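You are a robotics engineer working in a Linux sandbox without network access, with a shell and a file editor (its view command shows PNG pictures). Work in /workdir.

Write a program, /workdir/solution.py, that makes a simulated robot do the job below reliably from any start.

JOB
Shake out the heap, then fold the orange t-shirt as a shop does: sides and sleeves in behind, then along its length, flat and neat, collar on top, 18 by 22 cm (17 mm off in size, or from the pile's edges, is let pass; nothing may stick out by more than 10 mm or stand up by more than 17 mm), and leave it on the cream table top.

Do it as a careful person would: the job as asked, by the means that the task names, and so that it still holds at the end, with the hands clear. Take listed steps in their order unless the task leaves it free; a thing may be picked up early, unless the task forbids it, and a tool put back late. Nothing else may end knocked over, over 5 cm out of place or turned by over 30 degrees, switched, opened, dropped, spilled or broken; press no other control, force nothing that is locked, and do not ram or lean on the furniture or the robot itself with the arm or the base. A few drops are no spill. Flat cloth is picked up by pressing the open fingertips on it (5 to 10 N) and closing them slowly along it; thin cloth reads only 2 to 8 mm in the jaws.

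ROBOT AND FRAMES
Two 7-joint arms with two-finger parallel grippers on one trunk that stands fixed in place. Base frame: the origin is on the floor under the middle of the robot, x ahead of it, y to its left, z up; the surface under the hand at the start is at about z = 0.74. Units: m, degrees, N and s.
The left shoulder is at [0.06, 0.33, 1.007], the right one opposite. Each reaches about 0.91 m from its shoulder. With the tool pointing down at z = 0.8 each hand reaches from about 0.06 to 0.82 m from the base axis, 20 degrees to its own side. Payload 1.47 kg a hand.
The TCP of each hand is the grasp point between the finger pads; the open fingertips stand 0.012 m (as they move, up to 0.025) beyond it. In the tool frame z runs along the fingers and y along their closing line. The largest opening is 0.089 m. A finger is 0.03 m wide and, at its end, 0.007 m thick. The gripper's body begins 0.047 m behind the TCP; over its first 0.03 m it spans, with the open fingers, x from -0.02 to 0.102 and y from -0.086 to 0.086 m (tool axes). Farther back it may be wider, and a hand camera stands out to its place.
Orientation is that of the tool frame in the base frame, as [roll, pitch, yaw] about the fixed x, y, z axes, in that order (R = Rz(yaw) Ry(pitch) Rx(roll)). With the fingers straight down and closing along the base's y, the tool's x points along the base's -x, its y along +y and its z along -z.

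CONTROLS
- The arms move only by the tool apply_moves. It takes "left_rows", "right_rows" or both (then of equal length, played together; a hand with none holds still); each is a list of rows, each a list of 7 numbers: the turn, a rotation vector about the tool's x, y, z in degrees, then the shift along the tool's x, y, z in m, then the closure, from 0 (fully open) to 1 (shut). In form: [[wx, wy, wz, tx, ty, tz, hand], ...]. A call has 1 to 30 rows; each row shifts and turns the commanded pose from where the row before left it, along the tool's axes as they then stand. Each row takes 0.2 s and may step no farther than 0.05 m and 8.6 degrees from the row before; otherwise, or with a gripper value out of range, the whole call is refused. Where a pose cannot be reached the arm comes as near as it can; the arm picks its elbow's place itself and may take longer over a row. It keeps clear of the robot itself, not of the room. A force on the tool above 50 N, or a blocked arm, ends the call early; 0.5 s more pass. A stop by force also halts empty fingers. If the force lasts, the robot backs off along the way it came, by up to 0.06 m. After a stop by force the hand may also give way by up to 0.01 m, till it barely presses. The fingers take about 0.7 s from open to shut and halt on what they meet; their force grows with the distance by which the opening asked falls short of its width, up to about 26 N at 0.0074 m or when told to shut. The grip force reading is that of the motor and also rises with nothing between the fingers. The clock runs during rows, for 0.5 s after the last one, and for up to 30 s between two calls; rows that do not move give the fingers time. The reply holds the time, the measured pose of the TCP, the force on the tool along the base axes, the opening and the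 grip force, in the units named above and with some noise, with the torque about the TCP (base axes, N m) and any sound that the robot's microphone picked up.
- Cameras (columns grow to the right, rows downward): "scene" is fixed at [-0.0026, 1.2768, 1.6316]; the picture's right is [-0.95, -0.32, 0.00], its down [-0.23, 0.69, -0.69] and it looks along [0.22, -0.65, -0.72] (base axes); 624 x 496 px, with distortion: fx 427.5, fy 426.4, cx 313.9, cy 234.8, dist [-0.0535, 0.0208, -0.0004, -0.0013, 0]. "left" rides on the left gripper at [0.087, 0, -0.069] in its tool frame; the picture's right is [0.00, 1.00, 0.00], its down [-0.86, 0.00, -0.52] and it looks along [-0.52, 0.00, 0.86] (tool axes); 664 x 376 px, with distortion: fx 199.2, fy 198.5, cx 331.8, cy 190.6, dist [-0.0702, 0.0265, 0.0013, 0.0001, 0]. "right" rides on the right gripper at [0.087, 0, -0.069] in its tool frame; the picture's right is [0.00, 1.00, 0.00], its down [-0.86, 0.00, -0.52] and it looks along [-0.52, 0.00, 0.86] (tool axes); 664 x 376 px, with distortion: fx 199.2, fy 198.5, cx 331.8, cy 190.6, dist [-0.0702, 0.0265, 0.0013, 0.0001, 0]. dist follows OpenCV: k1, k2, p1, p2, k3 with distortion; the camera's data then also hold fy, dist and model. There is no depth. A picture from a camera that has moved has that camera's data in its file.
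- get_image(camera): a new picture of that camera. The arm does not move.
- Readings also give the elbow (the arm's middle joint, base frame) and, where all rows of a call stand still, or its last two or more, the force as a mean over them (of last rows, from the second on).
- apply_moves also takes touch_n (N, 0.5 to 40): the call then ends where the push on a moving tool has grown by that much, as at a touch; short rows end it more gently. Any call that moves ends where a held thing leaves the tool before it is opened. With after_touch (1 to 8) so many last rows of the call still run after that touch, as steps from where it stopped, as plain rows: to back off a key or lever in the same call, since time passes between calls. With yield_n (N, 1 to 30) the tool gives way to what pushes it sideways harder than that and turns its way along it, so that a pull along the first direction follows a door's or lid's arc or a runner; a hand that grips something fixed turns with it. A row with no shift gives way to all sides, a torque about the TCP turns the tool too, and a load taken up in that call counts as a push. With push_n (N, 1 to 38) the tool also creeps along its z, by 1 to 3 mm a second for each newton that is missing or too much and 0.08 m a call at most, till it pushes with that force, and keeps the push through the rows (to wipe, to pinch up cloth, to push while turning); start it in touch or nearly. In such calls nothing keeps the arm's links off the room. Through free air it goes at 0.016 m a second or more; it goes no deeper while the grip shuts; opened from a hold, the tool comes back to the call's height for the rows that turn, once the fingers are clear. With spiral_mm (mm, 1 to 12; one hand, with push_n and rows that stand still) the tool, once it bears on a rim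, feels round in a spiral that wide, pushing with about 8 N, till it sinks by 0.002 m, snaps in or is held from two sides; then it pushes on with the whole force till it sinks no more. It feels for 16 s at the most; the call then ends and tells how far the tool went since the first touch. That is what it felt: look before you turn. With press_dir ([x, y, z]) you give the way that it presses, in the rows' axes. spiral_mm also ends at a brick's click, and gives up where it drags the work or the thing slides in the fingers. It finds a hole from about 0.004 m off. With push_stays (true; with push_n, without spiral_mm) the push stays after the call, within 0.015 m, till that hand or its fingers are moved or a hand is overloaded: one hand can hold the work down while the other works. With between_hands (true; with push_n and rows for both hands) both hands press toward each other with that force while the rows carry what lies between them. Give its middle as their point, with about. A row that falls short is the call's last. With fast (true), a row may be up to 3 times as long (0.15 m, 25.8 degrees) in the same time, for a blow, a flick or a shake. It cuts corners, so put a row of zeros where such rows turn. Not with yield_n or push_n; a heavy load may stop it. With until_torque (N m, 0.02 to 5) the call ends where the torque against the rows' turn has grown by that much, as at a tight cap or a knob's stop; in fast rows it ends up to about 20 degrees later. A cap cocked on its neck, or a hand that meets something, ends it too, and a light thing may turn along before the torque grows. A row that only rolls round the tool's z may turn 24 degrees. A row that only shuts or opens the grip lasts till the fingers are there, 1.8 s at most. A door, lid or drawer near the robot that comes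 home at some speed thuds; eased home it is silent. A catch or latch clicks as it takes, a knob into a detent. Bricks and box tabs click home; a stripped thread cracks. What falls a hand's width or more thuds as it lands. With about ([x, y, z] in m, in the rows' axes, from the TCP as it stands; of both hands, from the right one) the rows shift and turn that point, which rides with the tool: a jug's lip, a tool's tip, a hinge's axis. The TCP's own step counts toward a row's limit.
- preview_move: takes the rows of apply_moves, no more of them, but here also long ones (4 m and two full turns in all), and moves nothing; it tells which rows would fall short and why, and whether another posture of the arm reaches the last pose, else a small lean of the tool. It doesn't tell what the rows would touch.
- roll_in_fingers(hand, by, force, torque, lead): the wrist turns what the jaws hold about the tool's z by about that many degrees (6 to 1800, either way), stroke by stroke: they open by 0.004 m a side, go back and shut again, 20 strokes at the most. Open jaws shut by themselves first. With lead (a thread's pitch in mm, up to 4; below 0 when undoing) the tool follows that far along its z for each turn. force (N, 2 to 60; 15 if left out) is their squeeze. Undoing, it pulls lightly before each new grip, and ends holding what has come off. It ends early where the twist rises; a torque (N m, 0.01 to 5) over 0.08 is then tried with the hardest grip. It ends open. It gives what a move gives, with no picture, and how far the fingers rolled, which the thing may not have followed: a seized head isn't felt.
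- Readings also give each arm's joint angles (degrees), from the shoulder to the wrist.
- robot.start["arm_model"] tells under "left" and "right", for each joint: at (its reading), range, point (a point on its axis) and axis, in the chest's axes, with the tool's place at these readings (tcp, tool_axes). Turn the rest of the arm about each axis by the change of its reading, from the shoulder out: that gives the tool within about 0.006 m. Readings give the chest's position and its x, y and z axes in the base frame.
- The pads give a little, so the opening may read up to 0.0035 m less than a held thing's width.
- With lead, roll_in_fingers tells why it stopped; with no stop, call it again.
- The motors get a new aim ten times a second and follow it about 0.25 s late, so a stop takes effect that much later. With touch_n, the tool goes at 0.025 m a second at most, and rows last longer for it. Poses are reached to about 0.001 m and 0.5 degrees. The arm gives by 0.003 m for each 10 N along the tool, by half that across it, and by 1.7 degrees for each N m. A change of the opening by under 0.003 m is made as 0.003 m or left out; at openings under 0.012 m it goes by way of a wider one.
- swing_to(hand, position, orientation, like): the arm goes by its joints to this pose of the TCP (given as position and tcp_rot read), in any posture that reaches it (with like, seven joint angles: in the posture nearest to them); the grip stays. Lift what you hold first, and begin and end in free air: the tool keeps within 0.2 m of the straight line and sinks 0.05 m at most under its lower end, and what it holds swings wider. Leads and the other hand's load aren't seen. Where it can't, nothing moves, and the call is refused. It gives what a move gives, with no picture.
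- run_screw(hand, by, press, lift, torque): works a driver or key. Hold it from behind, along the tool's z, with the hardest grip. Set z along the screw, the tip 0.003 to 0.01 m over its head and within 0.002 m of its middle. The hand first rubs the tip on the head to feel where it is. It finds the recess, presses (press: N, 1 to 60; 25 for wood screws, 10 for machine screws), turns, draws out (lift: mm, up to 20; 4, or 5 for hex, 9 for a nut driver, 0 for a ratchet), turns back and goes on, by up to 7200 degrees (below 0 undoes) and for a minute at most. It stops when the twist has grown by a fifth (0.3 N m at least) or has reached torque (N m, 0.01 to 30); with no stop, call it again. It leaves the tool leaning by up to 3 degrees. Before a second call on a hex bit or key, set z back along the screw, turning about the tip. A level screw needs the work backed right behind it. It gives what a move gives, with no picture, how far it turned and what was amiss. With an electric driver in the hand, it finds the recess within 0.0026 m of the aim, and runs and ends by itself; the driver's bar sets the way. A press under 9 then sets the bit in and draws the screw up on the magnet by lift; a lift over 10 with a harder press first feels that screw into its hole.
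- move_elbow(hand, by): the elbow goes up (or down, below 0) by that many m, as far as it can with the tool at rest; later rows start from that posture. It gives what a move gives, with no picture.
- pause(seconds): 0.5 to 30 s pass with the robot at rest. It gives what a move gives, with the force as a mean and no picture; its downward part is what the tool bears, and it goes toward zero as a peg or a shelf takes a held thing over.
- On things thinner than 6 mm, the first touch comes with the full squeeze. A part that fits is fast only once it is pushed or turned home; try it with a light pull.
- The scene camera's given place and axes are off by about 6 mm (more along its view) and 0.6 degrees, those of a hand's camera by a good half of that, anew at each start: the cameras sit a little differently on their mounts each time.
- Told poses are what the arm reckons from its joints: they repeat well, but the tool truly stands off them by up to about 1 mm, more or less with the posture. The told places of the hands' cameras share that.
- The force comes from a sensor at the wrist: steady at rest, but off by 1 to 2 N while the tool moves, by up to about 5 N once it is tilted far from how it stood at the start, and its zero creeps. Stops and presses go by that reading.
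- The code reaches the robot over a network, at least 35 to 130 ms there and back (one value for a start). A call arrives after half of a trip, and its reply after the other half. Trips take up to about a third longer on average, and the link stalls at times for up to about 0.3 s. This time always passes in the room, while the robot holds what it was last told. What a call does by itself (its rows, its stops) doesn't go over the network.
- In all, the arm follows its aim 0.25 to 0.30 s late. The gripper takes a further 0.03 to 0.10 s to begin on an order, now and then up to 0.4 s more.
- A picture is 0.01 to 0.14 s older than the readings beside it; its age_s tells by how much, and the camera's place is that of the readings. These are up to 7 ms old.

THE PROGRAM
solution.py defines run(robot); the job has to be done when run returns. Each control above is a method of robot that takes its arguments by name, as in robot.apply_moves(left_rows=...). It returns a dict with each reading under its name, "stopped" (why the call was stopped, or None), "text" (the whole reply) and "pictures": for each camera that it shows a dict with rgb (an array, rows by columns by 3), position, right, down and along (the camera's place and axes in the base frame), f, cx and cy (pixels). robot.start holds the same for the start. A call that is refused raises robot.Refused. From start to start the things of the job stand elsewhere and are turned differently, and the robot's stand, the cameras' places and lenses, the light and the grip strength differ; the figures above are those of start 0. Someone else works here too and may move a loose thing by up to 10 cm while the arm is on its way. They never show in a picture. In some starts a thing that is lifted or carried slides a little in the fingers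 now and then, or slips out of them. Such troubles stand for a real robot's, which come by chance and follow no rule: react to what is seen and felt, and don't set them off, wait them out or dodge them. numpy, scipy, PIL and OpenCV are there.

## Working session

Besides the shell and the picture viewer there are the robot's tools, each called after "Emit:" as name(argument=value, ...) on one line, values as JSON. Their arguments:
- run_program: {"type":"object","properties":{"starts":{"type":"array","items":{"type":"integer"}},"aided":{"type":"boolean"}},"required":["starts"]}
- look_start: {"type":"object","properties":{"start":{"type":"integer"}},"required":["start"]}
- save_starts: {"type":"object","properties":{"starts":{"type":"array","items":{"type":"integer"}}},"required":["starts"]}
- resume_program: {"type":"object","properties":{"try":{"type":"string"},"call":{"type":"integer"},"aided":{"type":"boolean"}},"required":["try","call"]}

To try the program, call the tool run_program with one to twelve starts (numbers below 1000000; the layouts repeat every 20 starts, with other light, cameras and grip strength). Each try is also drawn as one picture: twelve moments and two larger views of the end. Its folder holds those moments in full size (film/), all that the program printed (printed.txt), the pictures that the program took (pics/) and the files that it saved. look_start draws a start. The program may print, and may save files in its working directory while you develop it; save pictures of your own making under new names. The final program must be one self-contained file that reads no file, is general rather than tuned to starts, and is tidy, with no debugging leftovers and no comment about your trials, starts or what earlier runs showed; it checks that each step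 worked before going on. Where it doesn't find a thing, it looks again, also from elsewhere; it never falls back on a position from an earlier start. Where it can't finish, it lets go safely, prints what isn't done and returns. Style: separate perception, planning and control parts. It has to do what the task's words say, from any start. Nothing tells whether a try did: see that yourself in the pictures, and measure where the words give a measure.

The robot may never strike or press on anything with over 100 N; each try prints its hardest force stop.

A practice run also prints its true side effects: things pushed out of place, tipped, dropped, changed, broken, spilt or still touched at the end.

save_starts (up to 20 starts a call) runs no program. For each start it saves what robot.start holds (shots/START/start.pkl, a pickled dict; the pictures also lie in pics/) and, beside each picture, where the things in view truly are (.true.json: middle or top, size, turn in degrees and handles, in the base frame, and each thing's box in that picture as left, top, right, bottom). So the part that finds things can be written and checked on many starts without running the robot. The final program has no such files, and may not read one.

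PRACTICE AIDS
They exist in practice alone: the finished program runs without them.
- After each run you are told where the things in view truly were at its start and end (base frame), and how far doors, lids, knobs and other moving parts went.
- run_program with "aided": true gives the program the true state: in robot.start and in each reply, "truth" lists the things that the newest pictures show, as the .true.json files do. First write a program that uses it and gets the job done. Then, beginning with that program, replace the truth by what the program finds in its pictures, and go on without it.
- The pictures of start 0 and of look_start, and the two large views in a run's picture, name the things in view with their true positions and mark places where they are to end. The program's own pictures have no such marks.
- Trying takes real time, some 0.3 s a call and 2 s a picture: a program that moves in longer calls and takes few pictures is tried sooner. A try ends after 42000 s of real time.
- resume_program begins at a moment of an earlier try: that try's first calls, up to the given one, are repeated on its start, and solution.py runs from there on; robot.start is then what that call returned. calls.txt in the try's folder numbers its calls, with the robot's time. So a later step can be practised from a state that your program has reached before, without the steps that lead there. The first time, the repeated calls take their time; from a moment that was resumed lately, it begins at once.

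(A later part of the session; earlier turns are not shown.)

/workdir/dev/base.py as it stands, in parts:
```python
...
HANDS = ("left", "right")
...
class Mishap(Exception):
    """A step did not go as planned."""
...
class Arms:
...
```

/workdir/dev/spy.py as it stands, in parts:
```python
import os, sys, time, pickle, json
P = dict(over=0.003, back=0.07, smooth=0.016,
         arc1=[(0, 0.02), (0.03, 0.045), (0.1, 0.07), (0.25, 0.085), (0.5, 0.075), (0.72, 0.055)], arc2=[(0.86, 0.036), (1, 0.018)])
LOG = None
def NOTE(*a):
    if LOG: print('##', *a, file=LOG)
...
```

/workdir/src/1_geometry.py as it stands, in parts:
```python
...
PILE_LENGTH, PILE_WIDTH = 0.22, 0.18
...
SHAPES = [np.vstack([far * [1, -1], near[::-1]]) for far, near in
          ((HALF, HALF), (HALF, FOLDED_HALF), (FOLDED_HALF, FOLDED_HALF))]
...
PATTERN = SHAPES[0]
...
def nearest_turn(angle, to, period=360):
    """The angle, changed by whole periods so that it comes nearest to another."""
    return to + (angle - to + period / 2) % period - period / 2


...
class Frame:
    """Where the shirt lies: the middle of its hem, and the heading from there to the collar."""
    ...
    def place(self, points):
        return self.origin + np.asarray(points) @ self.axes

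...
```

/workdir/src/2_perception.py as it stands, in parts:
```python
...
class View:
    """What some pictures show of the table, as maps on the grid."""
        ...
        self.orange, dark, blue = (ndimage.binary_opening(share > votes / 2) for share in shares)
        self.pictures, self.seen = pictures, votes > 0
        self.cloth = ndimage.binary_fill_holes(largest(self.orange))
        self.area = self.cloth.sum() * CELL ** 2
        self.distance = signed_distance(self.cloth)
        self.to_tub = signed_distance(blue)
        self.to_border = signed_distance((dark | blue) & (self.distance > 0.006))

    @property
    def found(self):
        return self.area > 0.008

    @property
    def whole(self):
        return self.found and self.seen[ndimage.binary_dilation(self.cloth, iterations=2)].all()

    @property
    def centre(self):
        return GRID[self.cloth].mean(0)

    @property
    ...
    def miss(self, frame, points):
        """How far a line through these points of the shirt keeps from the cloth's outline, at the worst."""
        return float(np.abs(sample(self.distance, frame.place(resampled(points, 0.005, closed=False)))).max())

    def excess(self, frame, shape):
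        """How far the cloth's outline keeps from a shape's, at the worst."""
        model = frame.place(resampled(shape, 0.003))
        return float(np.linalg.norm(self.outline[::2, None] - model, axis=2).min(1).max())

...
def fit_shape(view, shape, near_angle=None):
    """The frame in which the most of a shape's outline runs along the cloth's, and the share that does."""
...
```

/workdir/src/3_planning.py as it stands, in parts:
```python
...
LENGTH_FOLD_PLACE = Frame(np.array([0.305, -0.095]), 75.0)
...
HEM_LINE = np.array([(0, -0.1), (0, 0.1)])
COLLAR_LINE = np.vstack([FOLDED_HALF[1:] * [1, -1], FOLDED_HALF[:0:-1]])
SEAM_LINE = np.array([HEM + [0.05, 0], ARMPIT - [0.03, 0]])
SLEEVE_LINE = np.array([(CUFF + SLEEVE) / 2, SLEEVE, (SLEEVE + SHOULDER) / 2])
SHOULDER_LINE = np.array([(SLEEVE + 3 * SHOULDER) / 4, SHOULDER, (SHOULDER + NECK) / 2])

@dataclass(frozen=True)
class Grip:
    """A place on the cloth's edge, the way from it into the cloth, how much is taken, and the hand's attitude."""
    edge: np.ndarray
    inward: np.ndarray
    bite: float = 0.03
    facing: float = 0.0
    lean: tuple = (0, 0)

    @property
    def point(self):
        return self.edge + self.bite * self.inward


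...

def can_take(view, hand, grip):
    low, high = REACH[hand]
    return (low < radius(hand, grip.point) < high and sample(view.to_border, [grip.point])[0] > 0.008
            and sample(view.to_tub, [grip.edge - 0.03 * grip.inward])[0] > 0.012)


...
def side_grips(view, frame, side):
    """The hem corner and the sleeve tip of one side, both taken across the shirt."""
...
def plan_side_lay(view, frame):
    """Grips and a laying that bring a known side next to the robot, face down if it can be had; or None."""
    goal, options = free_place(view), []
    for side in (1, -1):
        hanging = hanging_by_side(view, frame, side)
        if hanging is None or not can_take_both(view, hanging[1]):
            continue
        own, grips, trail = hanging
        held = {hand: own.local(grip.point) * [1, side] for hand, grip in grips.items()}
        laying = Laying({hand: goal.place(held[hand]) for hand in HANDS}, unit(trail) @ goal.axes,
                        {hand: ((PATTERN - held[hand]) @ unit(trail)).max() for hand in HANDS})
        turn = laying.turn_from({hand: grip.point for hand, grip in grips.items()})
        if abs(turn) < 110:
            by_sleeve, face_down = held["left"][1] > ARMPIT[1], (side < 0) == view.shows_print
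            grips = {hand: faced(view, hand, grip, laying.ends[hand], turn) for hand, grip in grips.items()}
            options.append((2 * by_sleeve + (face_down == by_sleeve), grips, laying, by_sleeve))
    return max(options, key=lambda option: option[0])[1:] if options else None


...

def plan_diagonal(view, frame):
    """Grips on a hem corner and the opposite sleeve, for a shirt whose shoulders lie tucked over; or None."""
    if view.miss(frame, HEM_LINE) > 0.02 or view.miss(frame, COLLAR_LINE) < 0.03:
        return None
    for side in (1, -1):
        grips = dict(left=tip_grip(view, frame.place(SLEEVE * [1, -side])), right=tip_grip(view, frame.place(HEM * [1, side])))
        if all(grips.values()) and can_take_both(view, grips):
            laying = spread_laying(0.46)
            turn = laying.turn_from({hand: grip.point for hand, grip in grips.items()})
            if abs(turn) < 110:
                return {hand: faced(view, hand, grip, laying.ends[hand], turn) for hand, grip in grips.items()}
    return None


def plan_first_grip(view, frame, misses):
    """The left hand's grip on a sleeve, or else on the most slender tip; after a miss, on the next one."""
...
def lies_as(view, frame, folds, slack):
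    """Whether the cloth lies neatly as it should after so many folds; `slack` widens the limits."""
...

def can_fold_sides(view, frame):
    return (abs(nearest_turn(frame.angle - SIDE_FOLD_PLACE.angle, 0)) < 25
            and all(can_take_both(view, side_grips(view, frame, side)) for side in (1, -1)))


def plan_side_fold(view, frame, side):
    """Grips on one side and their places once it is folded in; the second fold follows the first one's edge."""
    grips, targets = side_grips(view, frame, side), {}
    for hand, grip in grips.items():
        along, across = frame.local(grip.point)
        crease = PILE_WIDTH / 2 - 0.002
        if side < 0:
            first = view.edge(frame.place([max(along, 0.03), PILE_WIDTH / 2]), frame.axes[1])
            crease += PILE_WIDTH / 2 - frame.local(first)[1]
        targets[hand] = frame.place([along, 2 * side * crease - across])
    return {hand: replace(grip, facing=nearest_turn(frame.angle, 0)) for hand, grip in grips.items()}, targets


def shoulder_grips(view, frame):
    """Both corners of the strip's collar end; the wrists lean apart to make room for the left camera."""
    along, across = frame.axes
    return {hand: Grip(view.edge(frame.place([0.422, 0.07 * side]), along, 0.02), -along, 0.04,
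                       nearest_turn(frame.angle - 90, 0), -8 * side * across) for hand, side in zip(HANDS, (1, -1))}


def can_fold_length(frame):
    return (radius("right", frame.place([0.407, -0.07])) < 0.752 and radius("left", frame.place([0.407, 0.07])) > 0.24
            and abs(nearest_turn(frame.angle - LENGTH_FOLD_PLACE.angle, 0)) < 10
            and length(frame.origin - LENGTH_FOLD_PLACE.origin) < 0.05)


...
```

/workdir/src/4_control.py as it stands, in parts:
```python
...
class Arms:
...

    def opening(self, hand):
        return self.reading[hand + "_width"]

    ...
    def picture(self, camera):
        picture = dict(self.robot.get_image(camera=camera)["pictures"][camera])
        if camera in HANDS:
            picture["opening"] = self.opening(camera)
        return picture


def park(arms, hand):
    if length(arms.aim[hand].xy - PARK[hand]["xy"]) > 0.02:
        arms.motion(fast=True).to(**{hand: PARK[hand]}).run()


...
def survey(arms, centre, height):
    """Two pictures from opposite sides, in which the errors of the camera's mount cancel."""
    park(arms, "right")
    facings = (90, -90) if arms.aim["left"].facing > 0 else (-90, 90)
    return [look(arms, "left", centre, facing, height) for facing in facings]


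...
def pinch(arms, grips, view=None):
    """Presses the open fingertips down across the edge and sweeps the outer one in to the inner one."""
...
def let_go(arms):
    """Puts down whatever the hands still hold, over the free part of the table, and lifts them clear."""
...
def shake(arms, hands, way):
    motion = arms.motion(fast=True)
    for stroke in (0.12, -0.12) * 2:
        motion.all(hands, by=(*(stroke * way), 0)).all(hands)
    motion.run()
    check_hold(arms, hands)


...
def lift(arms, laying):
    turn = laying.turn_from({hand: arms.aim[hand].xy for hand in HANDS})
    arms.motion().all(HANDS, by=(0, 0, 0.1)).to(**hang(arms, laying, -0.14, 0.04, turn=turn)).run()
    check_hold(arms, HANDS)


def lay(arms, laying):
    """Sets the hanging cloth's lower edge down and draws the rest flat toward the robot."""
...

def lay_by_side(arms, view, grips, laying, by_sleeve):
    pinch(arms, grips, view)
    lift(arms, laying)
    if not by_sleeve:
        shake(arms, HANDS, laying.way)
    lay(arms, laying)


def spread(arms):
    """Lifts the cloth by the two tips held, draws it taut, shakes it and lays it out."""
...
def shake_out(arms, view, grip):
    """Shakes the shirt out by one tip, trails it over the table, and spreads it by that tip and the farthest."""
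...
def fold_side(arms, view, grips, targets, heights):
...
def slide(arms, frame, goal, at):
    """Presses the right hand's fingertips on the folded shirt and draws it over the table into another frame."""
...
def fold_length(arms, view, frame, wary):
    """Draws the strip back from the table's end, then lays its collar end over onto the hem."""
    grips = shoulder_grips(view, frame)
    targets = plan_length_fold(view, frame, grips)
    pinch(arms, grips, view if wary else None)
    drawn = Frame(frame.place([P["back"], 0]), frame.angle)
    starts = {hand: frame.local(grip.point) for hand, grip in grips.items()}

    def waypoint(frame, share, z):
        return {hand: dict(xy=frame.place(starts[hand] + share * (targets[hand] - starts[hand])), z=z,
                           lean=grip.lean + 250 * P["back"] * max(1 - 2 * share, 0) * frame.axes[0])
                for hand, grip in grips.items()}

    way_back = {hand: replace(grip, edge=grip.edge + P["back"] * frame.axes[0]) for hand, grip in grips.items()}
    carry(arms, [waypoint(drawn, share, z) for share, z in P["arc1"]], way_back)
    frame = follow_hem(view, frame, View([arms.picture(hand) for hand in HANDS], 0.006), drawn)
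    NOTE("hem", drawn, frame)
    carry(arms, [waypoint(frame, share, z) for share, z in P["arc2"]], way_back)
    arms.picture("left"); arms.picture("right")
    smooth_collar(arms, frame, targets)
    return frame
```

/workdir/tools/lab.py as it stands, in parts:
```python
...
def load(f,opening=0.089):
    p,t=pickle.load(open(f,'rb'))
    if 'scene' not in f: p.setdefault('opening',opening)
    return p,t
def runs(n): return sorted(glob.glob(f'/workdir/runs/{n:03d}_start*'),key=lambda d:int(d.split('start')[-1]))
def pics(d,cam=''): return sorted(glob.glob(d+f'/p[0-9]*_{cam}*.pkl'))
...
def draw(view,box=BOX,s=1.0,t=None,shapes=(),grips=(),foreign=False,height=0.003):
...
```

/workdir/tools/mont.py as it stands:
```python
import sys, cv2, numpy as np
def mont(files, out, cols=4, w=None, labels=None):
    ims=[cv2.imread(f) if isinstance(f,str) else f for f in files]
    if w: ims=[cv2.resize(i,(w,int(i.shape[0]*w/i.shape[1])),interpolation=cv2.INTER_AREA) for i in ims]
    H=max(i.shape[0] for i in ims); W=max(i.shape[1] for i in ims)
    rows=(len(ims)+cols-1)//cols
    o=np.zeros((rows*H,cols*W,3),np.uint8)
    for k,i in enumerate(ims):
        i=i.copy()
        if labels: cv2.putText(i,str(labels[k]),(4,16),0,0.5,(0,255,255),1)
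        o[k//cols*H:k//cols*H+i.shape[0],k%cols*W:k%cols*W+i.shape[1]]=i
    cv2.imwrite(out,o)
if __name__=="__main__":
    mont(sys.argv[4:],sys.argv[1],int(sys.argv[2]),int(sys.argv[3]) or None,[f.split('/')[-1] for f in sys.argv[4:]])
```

```bash
cd /workdir && cat > src/5_job.py <<'E'
# ---------------------------------------------------------------------------------------------
# The job
# ---------------------------------------------------------------------------------------------

TIME_ALLOWED, TIME_TO_REDO = 640, 220
LOOKOUTS = [(0.46, 0.27), (0.50, 0.65), (0.50, 0.0)]


class Job:
    """Looks at the shirt, takes the step that its state calls for, and looks again."""

    def __init__(self, arms):
        self.arms = arms
        self.frame, self.folds = None, ()
        self.lays = self.misses = self.setbacks = 0
        self.wary = True

    def expect(self, frame, *folds):
        """Notes where the next step leaves the shirt, and how many folds it has if that works, or else."""
        self.frame, self.folds = frame, folds

    def find(self):
        folds = max(self.folds, default=0)
        centre = LOOKOUTS[0] if self.frame is None else self.frame.place([SHAPES[folds][:, 0].max() / 2, 0])
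        view = View(survey(self.arms, centre, (0.5, 0.48, 0.43, 0.32)[folds]), (0.003, 0.004, 0.005, 0.01)[folds])
        for lookout in LOOKOUTS:
            if view.whole:
                break
            view = View(survey(self.arms, view.centre if view.found else lookout, 0.54))
        if not view.found:
            raise Mishap("the shirt is not in sight")
        return view

    def fold_on(self, view):
        """Makes the next fold if the shirt lies ready for it, and returns whether it did."""
        slack = min(1 + 0.15 * max(self.lays - 3, 0) + 0.25 * self.setbacks, 1.8)
        for folds in (count for count in self.folds if count < 3 and not view.shows_print):
            frame = fit_shape(view, SHAPES[folds], self.frame.angle)[0]
            NOTE("fold?", folds, frame, slack, lies_as(view, frame, folds, slack), MISSES(view, frame, folds))
            if not lies_as(view, frame, folds, slack):
                continue
            if folds < 2 and can_fold_sides(view, frame, (1, -1)[folds:]):
                self.expect(frame, folds + 1, folds)
                fold_side(self.arms, view if self.wary else None, *plan_side_fold(view, frame, (1, -1)[folds]))
                return True
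            if folds == 2 and can_fold_length(frame):
                self.expect(frame, 3, 2)
                self.expect(fold_length(self.arms, view, frame, self.wary), 3)
                return True
            if folds == 2:
                self.expect(LENGTH_FOLD_PLACE, 2)
                slide(self.arms, frame, LENGTH_FOLD_PLACE, at=0.06)
                return True
        return False

    def lay_out(self, view):
        """Brings the shirt a step nearer to lying flat on its face."""
        check, spread_out = view if self.wary else None, view.area > 0.07
        frame = fit_shape(view, PATTERN, self.frame and self.frame.angle)[0] if spread_out else None
        self.setbacks += max(self.folds, default=0) > 0
        if spread_out and self.lays < 7 and self.misses < 2:
            side_lay = plan_side_lay(view, frame)
            if side_lay:
                NOTE("side lay", frame, side_lay)
                self.expect(side_lay.goal, 0)
                lay_by_side(self.arms, check, side_lay)
                self.lays += 1
                return
            grips = plan_diagonal(view, frame)
            if grips:
                NOTE("diagonal", frame, grips)
                self.expect(None)
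                pinch(self.arms, grips, check)
                spread(self.arms)
                self.lays += 1
                return
        self.expect(None)
        self.lays = 0
        NOTE("shake out", frame, view.area, self.misses)
        shake_out(self.arms, check, plan_first_grip(view, frame, self.misses))

    def work(self):
        """Works until the shirt is folded or the time is up. Returns what is still amiss, if anything."""
        amiss = "the shirt has not been found"
        while self.arms.elapsed < TIME_ALLOWED:
            try:
                view = self.find()
                amiss = flaw_of_pile(view) if self.folds == (3,) else "the shirt is not folded"
                NOTE("state", self.folds, round(view.area, 4), view.shows_print, amiss)
                if not amiss or (self.folds == (3,) and self.arms.elapsed > TIME_ALLOWED - TIME_TO_REDO):
                    break
                if not self.fold_on(view):
                    self.lay_out(view)
                self.wary, self.misses = True, 0
            except Moved:
                NOTE("moved")
                self.wary = False
            except Mishap as mishap:
                print(f"Trying again: {mishap}.")
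                NOTE("mishap", mishap)
                self.wary, self.misses = True, self.misses + 1
                let_go(self.arms)
        return amiss


def run(robot):
    arms = Arms(robot)
    try:
        amiss = Job(arms).work()
        for hand in HANDS:
            park(arms, hand)
    except Mishap as mishap:
        amiss = f"the arms could not be cleared, as {mishap}"
    print(f"Not done: {amiss}." if amiss else "The shirt is folded and lies on the table.")
E
grep -n "clock" dev/base.py | head; cat runs/014_start2/log.txt | cut -c1-200; cat runs/010_start2/log.txt | cut -c1-200; ls runs/01[0-5]_start2/*.pkl runs/009_start2/*.pkl
```

```text
{'kind': 'side'} 1798538081.1410534
1 apply 1r 2/0.8 t82.1 l[0.46, 0.265, 1.174] F[0.5, 0.4, 0.3] w88.8 
2 pic left [[0.258, 0.138, 0.749], [0.481, 0.07, 0.742], [0.641, 0.359, 0.748], [0.472, 0.425, 0.745]] [0.451, 0.509, 0.742] 0.767 0.75
Frame(origin=array([0.33036145, 0.1319054 ]), angle=69.0) [[0.476 0.076]
 [0.568 0.314]
 [0.608 0.279]
 [0.678 0.341]
 [0.596 0.445]
 [0.535 0.514]
 [0.506 0.511]
 [0.454 0.531]
 [0.434 0.553]
 [0.342 0.543]
 [0.212 0.52 ]
 [0.223 0.427]
 [0.275 0.426]
 [0.185 0.188]]
{'right': Grip(edge=array([0.48101715, 0.08907013]), inward=array([-0.93358043,  0.35836795]), bite=0.03, lead=0.025), 'left': Grip(edge=array([0.656, 0.354]), inward=array([-0.93358043,  0.35836795])
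3 apply 7r 7/3.0 t85.1 l[0.656, 0.352, 0.886] F[0.2, -0.3, 1.0] w50.2 r[0.477, 0.09, 0.884] F[-0.4, 0.0, 0.3] w50.2 
4 apply 3r 8/1.2 t86.3 l[0.656, 0.356, 0.766] F[-0.4, -0.5, 3.4] w50.8 r[0.476, 0.092, 0.768] F[0.2, 0.0, 0.1] w50.2 
5 apply 8r 38/2.2 t88.5 l[0.633, 0.362, 0.768] F[1.3, -0.8, 5.5] w4.0 r[0.455, 0.1, 0.767] F[1.1, -0.9, 7.0] w3.6 
6 apply 12r 51/3.1 t91.6 l[0.592, 0.429, 1.243] F[-0.3, -0.4, -0.6] w3.6 r[0.559, 0.114, 1.211] F[0.8, -0.8, 0.2] w3.6 
7 pic scene [[0.572, 0.061, 0.921], [0.573, 0.102, 1.187], [0.597, 0.427, 1.222], [0.575, 0.338, 0.768]] [0.59, 0.47, 0.977] 1.242 0.14
8 apply 4r 34/2.3 t93.9 l[0.724, 0.415, 1.231] F[0.0, -1.0, -0.6] w3.6 r[0.694, 0.098, 1.196] F[0.8, -1.1, 0.5] w3.6 
9 pic scene [[0.696, 0.059, 0.909], [0.714, 0.09, 1.175], [0.735, 0.414, 1.211], [0.681, 0.327, 0.759]] [0.732, 0.459, 0.966] 1.23 0.16
10 apply 25r 87/6.6 t100.5 l[0.223, 0.47, 0.864] F[-0.1, -0.4, -0.8] w39.9 r[0.227, 0.159, 0.866] F[0.0, 0.0, 0.3] w39.9 
11 apply 4r 4/1.4 t101.9 r[0.299, -0.25, 1.064] F[0.1, -0.6, 0.3] w88.8 
12 apply 10r 6/2.7 t104.6 l[0.46, 0.313, 1.173] F[-0.9, 0.1, -0.5] w88.8 
13 pic left [[0.511, 0.033, 0.742], [0.24, 0.134, 0.763], [0.251, 0.46, 0.747], [0.701, 0.318, 0.744]] [0.504, 0.478, 0.742] 0.766 0.97
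14 apply 9r 7/3.3 t107.9 l[0.458, 0.267, 1.174] F[0.1, 0.0, 0.1] w88.8 
15 pic left [[0.511, 0.033, 0.742], [0.24, 0.134, 0.763], [0.251, 0.46, 0.747], [0.701, 0.318, 0.744]] [0.504, 0.478, 0.742] 0.766 0.97
16 pic scene [[0.511, 0.033, 0.742], [0.24, 0.134, 0.763], [0.251, 0.46, 0.747], [0.701, 0.318, 0.744]] [0.504, 0.478, 0.742] 0.766 0.97
fit Frame(origin=array([0.36707986, 0.0871446 ]), angle=70.63362307765766) 0.79
{'gamma': 15, 'shoulder': 1} 1798536239.8238347
1 apply 1r 4/1.7 t53.5 l[0.346, 0.3, 1.154] F[0.2, -0.3, -0.8] w88.8 
2 pic left [[0.213, 0.034, 0.742], [0.402, 0.249, 0.757], [0.248, 0.53, 0.743], [0.522, 0.159, 0.743]] [0.448, 0.407, 0.742] 0.763 0.71
{'left': Grip(edge=array([0.51185369, 0.28657146]), inward=array([-0.99341719, -0.1415001 ]), bite=0.028), 'right': Grip(edge=array([0.192, 0.046]), inward=array([0.90816554, 0.41861122]), bite=0.028)
3 apply 12r 11/4.3 t57.8 l[0.509, 0.287, 0.885] F[0.0, 0.1, -0.1] w49.5 r[0.194, 0.048, 0.884] F[-0.2, -0.2, -0.3] w49.5 
4 apply 3r 9/1.3 t59.1 l[0.508, 0.286, 0.767] F[0.4, -0.4, -0.4] w49.5 r[0.195, 0.048, 0.768] F[0.0, -0.2, 0.5] w49.5 
5 apply 8r 44/2.2 t61.3 l[0.487, 0.283, 0.767] F[0.8, -0.5, 6.3] w2.3 r[0.217, 0.059, 0.768] F[-1.0, -1.9, 8.5] w3.3 
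6 apply 11r 59/2.9 t64.2 l[0.58, 0.361, 1.155] F[-0.5, 0.0, -0.8] w2.3 r[0.411, 0.067, 1.086] F[-0.5, -0.2, 0.0] w2.6 
7 pic scene [[0.421, 0.047, 1.067], [0.375, 0.132, 0.805], [0.536, 0.393, 0.792], [0.623, 0.333, 1.041]] [0.554, 0.428, 1.047] 1.142 0.24
8 apply 8r 44/2.9 t67.1 l[0.576, 0.361, 1.155] F[-0.2, -0.2, -0.6] w2.3 r[0.411, 0.066, 1.087] F[-0.1, 0.1, -0.3] w2.6 
9 apply 4r 27/1.7 t68.8 l[0.696, 0.292, 1.145] F[-0.3, -0.3, -0.7] w2.3 r[0.531, -0.002, 1.074] F[-0.2, 0.0, -0.2] w2.6 
10 pic scene [[0.541, -0.022, 1.053], [0.494, 0.058, 0.784], [0.654, 0.346, 0.774], [0.751, 0.262, 1.038]] [0.693, 0.352, 1.031] 1.134 0.29
11 apply 23r 80/5.4 t74.2 l[0.328, 0.498, 0.865] F[0.0, -0.3, -0.3] w39.3 r[0.217, 0.166, 0.867] F[-0.8, -1.0, 0.3] w39.9 
12 apply 4r 6/1.5 t75.7 r[0.3, -0.249, 1.065] F[-0.3, 0.1, 0.4] w88.8 
13 apply 11r 8/3.0 t78.7 l[0.461, 0.316, 1.174] F[-0.5, -0.1, -0.4] w88.8 
14 pic left [[0.258, 0.138, 0.749], [0.481, 0.07, 0.742], [0.641, 0.359, 0.748], [0.472, 0.425, 0.745]] [0.451, 0.509, 0.742] 0.767 0.75
15 apply 9r 6/2.5 t81.2 l[0.46, 0.267, 1.174] F[0.1, -0.3, -0.2] w88.8 
16 pic left [[0.258, 0.138, 0.749], [0.481, 0.07, 0.742], [0.641, 0.359, 0.748], [0.472, 0.425, 0.745]] [0.451, 0.509, 0.742] 0.767 0.75
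17 pic scene [[0.258, 0.138, 0.749], [0.481, 0.07, 0.742], [0.641, 0.359, 0.748], [0.472, 0.425, 0.745]] [0.451, 0.509, 0.742] 0.767 0.75
fit Frame(origin=array([0.36761857, 0.10183433]), angle=79.11903762958876) 0.33
runs/009_start2/p002_left.pkl
runs/009_start2/p007_scene.pkl
runs/009_start2/p010_scene.pkl
runs/009_start2/p014_left.pkl
runs/009_start2/p016_left.pkl
runs/009_start2/p017_scene.pkl
runs/010_start2/p002_left.pkl
runs/010_start2/p007_scene.pkl
runs/010_start2/p010_scene.pkl
runs/010_start2/p014_left.pkl
runs/010_start2/p016_left.pkl
runs/010_start2/p017_scene.pkl
runs/011_start2/p002_left.pkl
runs/011_start2/p007_scene.pkl
runs/011_start2/p010_scene.pkl
runs/011_start2/p014_left.pkl
runs/011_start2/p016_left.pkl
runs/011_start2/p017_scene.pkl
runs/012_start2/p005_scene.pkl
runs/012_start2/p009_left.pkl
runs/013_start2/p005_scene.pkl
runs/013_start2/p009_left.pkl
runs/014_start2/p002_left.pkl
runs/014_start2/p007_scene.pkl
runs/014_start2/p009_scene.pkl
runs/014_start2/p013_left.pkl
runs/014_start2/p015_left.pkl
runs/014_start2/p016_scene.pkl
runs/015_start2/p002_left.pkl
runs/015_start2/p007_scene.pkl
runs/015_start2/p009_scene.pkl
runs/015_start2/p013_left.pkl
runs/015_start2/p015_left.pkl
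runs/015_start2/p016_scene.pkl
```

```bash
cd /workdir && python3 - <<'E'
def sub(f,a,b,n=1):
    s=open(f).read(); assert s.count(a)>=1,(f,a); open(f,'w').write(s.replace(a,b) if n==0 else s.replace(a,b,n))
P3='src/3_planning.py'; P4='src/4_control.py'; P2='src/2_perception.py'
sub(P3,'''def can_take(view''','''@dataclass(frozen=True)
class SideLay:
    """How to take the shirt by the hem and the sleeve or shoulder of one side, and lay it into a frame."""
    grips: dict
    laying: Laying
    goal: Frame
    by_sleeve: bool


def can_take(view''')
sub(P3,'''    """Grips and a laying that bring a known side next to the robot, face down if it can be had; or None."""''','''    """The lay that brings a known side next to the robot, face down if it can be had; or None."""''')
sub(P3,'''(2 * by_sleeve + (face_down == by_sleeve), grips, laying, by_sleeve))''','''(2 * by_sleeve + (face_down == by_sleeve), SideLay(grips, laying, goal, by_sleeve)))''')
sub(P3,"[0])[1:] if options","[0])[1] if options")
sub(P3,"def can_fold_sides(view, frame):","def can_fold_sides(view, frame, sides):")
sub(P3,"side_grips(view, frame, side)) for side in (1, -1)))","side_grips(view, frame, side)) for side in sides))")
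sub(P3,'''"""Grips on one side and their places once it is folded in; the second fold follows the first one's edge."""''','''"""Grips on one side, and their places and heights once it is folded in; the second fold follows the first."""''')
sub(P3,'''    return {hand: replace(grip, facing=nearest_turn(frame.angle, 0)) for hand, grip in grips.items()}, targets''','''    grips = {hand: replace(grip, facing=nearest_turn(frame.angle, 0)) for hand, grip in grips.items()}
    return grips, targets, dict(left=0.009 if side > 0 else 0.014, right=0.011)''')
sub(P4,'''def lay_by_side(arms, view, grips, laying, by_sleeve):
    pinch(arms, grips, view)
    lift(arms, laying)
    if not by_sleeve:
        shake(arms, HANDS, laying.way)
    lay(arms, laying)''','''def lay_by_side(arms, view, plan):
    pinch(arms, plan.grips, view)
    lift(arms, plan.laying)
    if not plan.by_sleeve:
        shake(arms, HANDS, plan.laying.way)
    lay(arms, plan.laying)''')
sub(P4,'''    def opening(self, hand):''','''    @property
    def elapsed(self):
        return self.reading["clock"] - self.robot.start["clock"]

    def opening(self, hand):''')
sub(P4,'''    arms.picture("left"); arms.picture("right")
''','')
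s=open(P4).read().rstrip('\n')+'\n\n\n'; open(P4,'w').write(s)
s=open(P2).read().rstrip('\n')+'''


def measure_pile(view):
    """The folded shirt's width and length, and how far anything sticks out beyond its four edges."""
    rim = view.outline
    centre, _, angle = cv2.minAreaRect(rim.astype(np.float32))
    frame = Frame(np.array(centre), angle)
    reaches = []
    for outward in (*frame.axes, *-frame.axes):
        places = frame.origin + np.outer(np.linspace(-0.07, 0.07, 15), [-outward[1], outward[0]])
        edge = [(view.edge(place, outward, 0.25) - place) @ outward for place in places]
        reaches.append((((rim - frame.origin) @ outward).max(), np.percentile(edge, 70)))
    farthest, usual = np.transpose(reaches)
    return *sorted(farthest[:2] + farthest[2:]), (farthest - usual).max()


'''; open(P2,'w').write(s)
s=open(P3).read().rstrip('\n')+'''


def flaw_of_pile(view):
    """What is wrong with the folded shirt, or None."""
    width, long, out = measure_pile(view)
    NOTE("pile", width, long, out)
    if not view.shows_print:
        return "the shirt's front is not on top"
    if max(abs(width - PILE_WIDTH), abs(long - PILE_LENGTH)) > 0.019:
        return f"the folded shirt measures {100 * width:.1f} by {100 * long:.1f} cm"
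    if out > 0.014:
        return f"a part of the folded shirt sticks out by {1000 * out:.0f} mm"
    return None


'''; open(P3,'w').write(s)
sub('dev/spy.py','''arc1=[(0, 0.02), (0.03, 0.045), (0.1, 0.07), (0.25, 0.085), (0.5, 0.075), (0.72, 0.055)], arc2=[(0.86, 0.036), (1, 0.018)])''','''arc1=[(0, 0.02), (0.03, 0.05), (0.12, 0.09), (0.3, 0.135), (0.5, 0.16), (0.7, 0.152)], arc2=[(0.82, 0.13), (0.92, 0.09), (0.98, 0.055), (1, 0.018)])
def MISSES(view, frame, folds):
    lines = dict(hem=HEM_LINE*[1, 0.8], collar=COLLAR_LINE)
    for side, is_open in ((1, folds < 1), (-1, folds < 2)):
        for k, l in (dict(seam=SEAM_LINE, slv=SLEEVE_LINE, sh=SHOULDER_LINE) if is_open else dict(fold=np.array([(0.02, 0.09), (0.39, 0.09)]))).items():
            lines[k+'+-'[side < 0]] = l*[1, side]
    return ' '.join(f'{k}{1000*view.miss(frame, l):.0f}' for k, l in lines.items())+f' exc{1000*view.excess(frame, SHAPES[folds]):.0f}\'''')
sub('dev/spy.py',"back=0.07","back=0.08")
E
cat > tmp/t.py <<'E'
exec(open('/workdir/tools/lab.py').read())
for f in ('4_control','5_job'): exec(open(f'/workdir/src/{f}.py').read())
exec(open('/workdir/dev/spy.py').read())
import time
def NOTE(*a):
    if a[0] in('fold?','pile','state'): print('   ',*a)
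rec={}
def lay_by_side(a,v,p): rec.update(kind='sleeve' if p.by_sleeve else 'shoulder',grips=p.grips,goal=p.goal)
def shake_out(a,v,g): rec.update(kind='shake',grips=dict(left=g))
def pinch(a,g,v): rec.update(kind='diag',grips=g)
def spread(a): pass
def fold_side(a,v,g,t,h): rec.update(kind='fold',grips=g,targets=t)
def fold_length(a,v,f,w): rec.update(kind='length',grips=shoulder_grips(v,f)); return f
def slide(a,f,g,at): rec.update(kind='slide',grips={})
_fit=fit_shape
def fit_shape(v,s,n=None):
    r=_fit(v,s,n); rec['shape']=r[0].place(s); rec['share']=r[1]; return r
def case(files,folds=(),angle=None,label=''):
    L=[load(f) for f in files]; v=View([l[0] for l in L]); j=Job(None); rec.clear()
    j.expect(None if angle is None else Frame(np.zeros(2),angle),*folds); t=time.time(); print(label,round(v.area,3),v.whole,v.shows_print)
    try:
        if not j.fold_on(v): j.lay_out(v)
    except Mishap as m: rec.update(kind=str(m),grips={})
    print('   ',rec['kind'],{h:(g.point.round(3).tolist(),round(g.facing)) for h,g in rec['grips'].items()},rec.get('goal',''),round(time.time()-t,1))
    return draw(v,s=0.75,t=L[-1][1],shapes=[rec['shape']] if 'shape' in rec else [],grips=rec['grips'].values()), f"{label} {rec['kind']} {rec.get('share',0):.2f}"
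if __name__=='__main__':
    out=[]
    for d in runs(6):
        P_=pics(d,'left'); 
        for f in P_[2:]: out.append(case([f],label=d.split('_')[-1][5:]+'/'+os.path.basename(f)[1:4]))
    mont([o[0] for o in out],'/workdir/tmp/a.png',5,None,[o[1] for o in out])
E
python3 tmp/t.py
```

```text
0/029 0.069 False False
    shake {'left': ([0.228, 0.091], -25)}  0.3
0/044 0.1 False False
    shake {'left': ([0.236, 0.055], -25)}  2.6
1/028 0.095 False True
    shake {'left': ([0.225, 0.109], -13)}  2.0
1/043 0.133 False False
    shake {'left': ([0.232, 0.06], -39)}  1.6
2/029 0.103 False False
    shoulder {'left': ([0.481, 0.277], -80), 'right': ([0.233, 0.058], -37)} Frame(origin=array([0.385, 0.1  ]), angle=np.float64(75.0)) 0.9
2/044 0.11 False False
    diag {'left': ([0.23, 0.509], 12), 'right': ([0.509, 0.143], 47)}  1.8
3/028 0.093 False False
    shake {'left': ([0.226, 0.472], 22)}  2.2
3/043 0.099 True False
    shoulder {'left': ([0.535, 0.184], -100), 'right': ([0.239, 0.057], -18)} Frame(origin=array([0.385, 0.1  ]), angle=np.float64(75.0)) 0.9
4/042 0.101 False True
    shoulder {'left': ([0.472, 0.326], -76), 'right': ([0.232, 0.105], -36)} Frame(origin=array([0.385, 0.1  ]), angle=np.float64(75.0)) 1.0
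4/057 0.106 False False
    diag {'left': ([0.223, 0.487], 15), 'right': ([0.51, 0.163], 51)}  1.7
5/029 0.104 False False
    shoulder {'left': ([0.481, 0.278], -79), 'right': ([0.234, 0.052], -29)} Frame(origin=array([0.385, 0.1  ]), angle=np.float64(75.0)) 0.8
5/044 0.107 False False
    diag {'left': ([0.227, 0.493], 14), 'right': ([0.49, 0.137], 46)}  1.1
6/040 0.046 False False
    shake {'left': ([0.362, 0.608], 120)}  0.1
7/042 0.085 False True
    shake {'left': ([0.465, 0.378], -65)}  0.9
7/058 0.089 False False
    shake {'left': ([0.241, 0.026], -5)}  1.4
8/029 0.099 False False
    shoulder {'left': ([0.463, 0.297], -80), 'right': ([0.222, 0.067], -17)} Frame(origin=array([0.385, 0.1  ]), angle=np.float64(75.0)) 0.8
8/044 0.101 False False
    diag {'left': ([0.228, 0.51], 21), 'right': ([0.494, 0.142], 51)}  1.2
9/042 0.103 False True
    shake {'left': ([0.231, 0.048], -37)}  1.0
9/058 0.093 False False
    shake {'left': ([0.233, 0.06], 24)}  1.7
10/042 0.086 False False
    shake {'left': ([0.399, 0.091], -118)}  1.6
12/040 0.095 False False
    shake {'left': ([0.399, 0.082], -124)}  1.8
```

View /workdir/tmp/a.png

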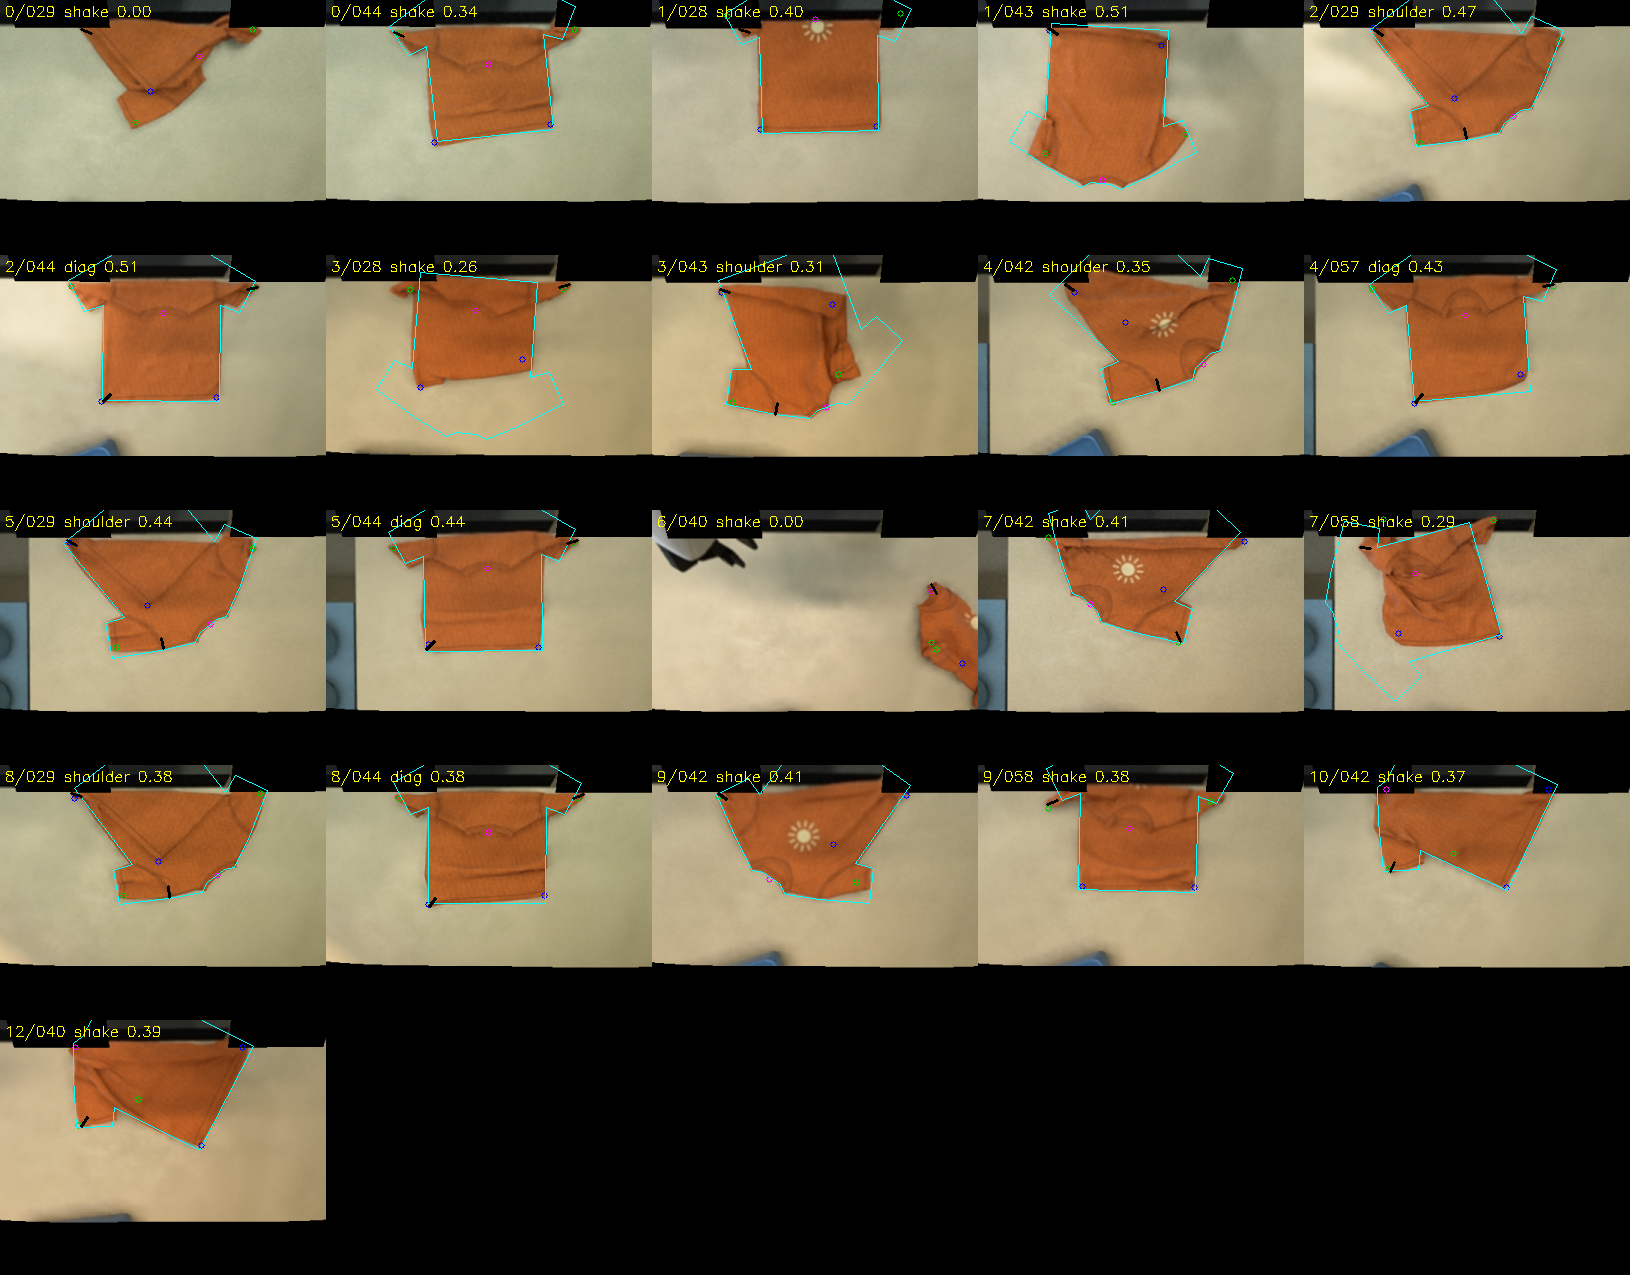

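```bash
cd /workdir && sed -i 's/view.area > 0.07/view.area > 0.055/' src/5_job.py && cat > tmp/t2.py <<'E'
__name__='x'; exec(open('/workdir/tmp/t.py').read())
R='/workdir/runs/'
def F(r,*n): return [R+f'{r:03d}_start2/p{k:03d}_left.pkl' for k in n]
out=[case(F(9,14,16),(0,),75,'009'),case(F(10,14,16),(0,),75,'010'),case(F(11,14,16),(0,),75,'011'),case(F(14,13,15),(0,),75,'014'),case(F(15,13,15),(0,),75,'015'),
case(F(16,14,16),(1,0),71,'016a'),case(F(16,26,28),(2,1),71,'016b'),case(F(18,15,17),(2,1),71,'018a'),case(F(18,25,27),(2,),75,'018b')]
mont([o[0] for o in out],'/workdir/tmp/a.png',5,None,[o[1] for o in out])
for r,n in ((16,(37,39)),(18,(43,45)),(21,None),(22,None),(23,None),(24,None)):
    fs=F(r,*n) if n else pics(runs(r)[0],'left')[-2:]
    print(r,flaw_of_pile(View([load(f)[0] for f in fs],0.01)))
for no in range(20):
    st=pickle.load(open(f'/workdir/shots/{no}/start.pkl','rb')); v=View([st['pictures']['scene']]); print(no,v.centre.round(2),round(v.area,3),end='; ')
E
python3 tmp/t2.py
```

```text
009 0.099 True True
    shake {'left': ([0.239, 0.176], -56)}  2.1
010 0.11 True True
    sleeve {'left': ([0.62, 0.384], 78), 'right': ([0.458, 0.091], 78)} Frame(origin=array([0.385, 0.1  ]), angle=np.float64(75.0)) 1.2
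011 0.114 True True
    shake {'left': ([0.273, 0.45], 50)}  1.2
014 0.144 True False
    fold? 0 Frame(origin=array([0.36708074, 0.08712982]), angle=70.63693824194428) 1.0 True hem2 collar6 seam+3 slv+7 sh+3 seam-4 slv-5 sh-4 exc13
    fold {'left': ([0.276, 0.46], 71), 'right': ([0.258, 0.141], 71)}  0.3
015 0.108 True False
    fold? 0 Frame(origin=array([0.33864583, 0.04909571]), angle=78.19294909624017) 1.0 False hem6 collar7 seam+77 slv+151 sh+57 seam-3 slv-15 sh-5 exc85
    sleeve {'left': ([0.598, 0.309], 80), 'right': ([0.457, 0.032], 80)} Frame(origin=array([0.385, 0.1  ]), angle=np.float64(75.0)) 0.9
016a 0.11 True False
    fold? 1 Frame(origin=array([0.37141614, 0.08317026]), angle=72.11866103276611) 1.0 True hem6 collar8 fold+6 seam-2 slv-8 sh-3 exc9
    fold {'left': ([0.67, 0.318], 72), 'right': ([0.494, 0.059], 72)}  0.3
016b 0.074 True False
    fold? 2 Frame(origin=array([0.35850523, 0.08741995]), angle=69.75539297378522) 1.0 True hem7 collar11 fold+6 fold-7 exc10
    slide {}  0.2
018a 0.076 True False
    fold? 2 Frame(origin=array([0.37293285, 0.0817445 ]), angle=72.36115210243022) 1.0 True hem7 collar10 fold+6 fold-3 exc11
    slide {}  0.2
018b 0.077 True False
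    fold? 2 Frame(origin=array([ 0.30867375, -0.09429665]), angle=73.95071553442213) 1.0 False hem10 collar8 fold+5 fold-3 exc11
    shake {'left': ([0.251, -0.062], -55)}  1.1
    pile 0.18547954786961932 0.22279302984965646 0.003996524063712925
16 None
    pile 0.18787926248643994 0.205137476986926 0.005868726156332618
18 None
    pile 0.18686010638244172 0.2370831742204879 0.008441586591301162
21 None
    pile 0.1877165643773399 0.2387366510075759 0.006968330393121294
22 None
    pile 0.18681893443650066 0.21281015139887544 0.0032050820802255464
23 None
    pile 0.18937466585148466 0.2107860586497899 0.003893042841623298
24 None
0 [0.61 0.43] 0.032; 1 [0.58 0.38] 0.037; 2 [0.58 0.38] 0.028; 3 [0.6  0.43] 0.032; 4 [0.57 0.54] 0.042; 5 [0.58 0.55] 0.032; 6 [0.6  0.49] 0.037; 7 [0.61 0.54] 0.029; 8 [0.57 0.41] 0.034; 9 [0.58 0.42] 0.032; 10 [0.59 0.48] 0.031; 11 [0.62 0.44] 0.035; 12 [0.61 0.42] 0.033; 13 [0.59 0.37] 0.031; 14 [0.58 0.39] 0.039; 15 [0.59 0.47] 0.032; 16 [0.6  0.42] 0.032; 17 [0.57 0.51] 0.035; 18 [0.59 0.4 ] 0.031; 19 [0.6 0.4] 0.033; 
```

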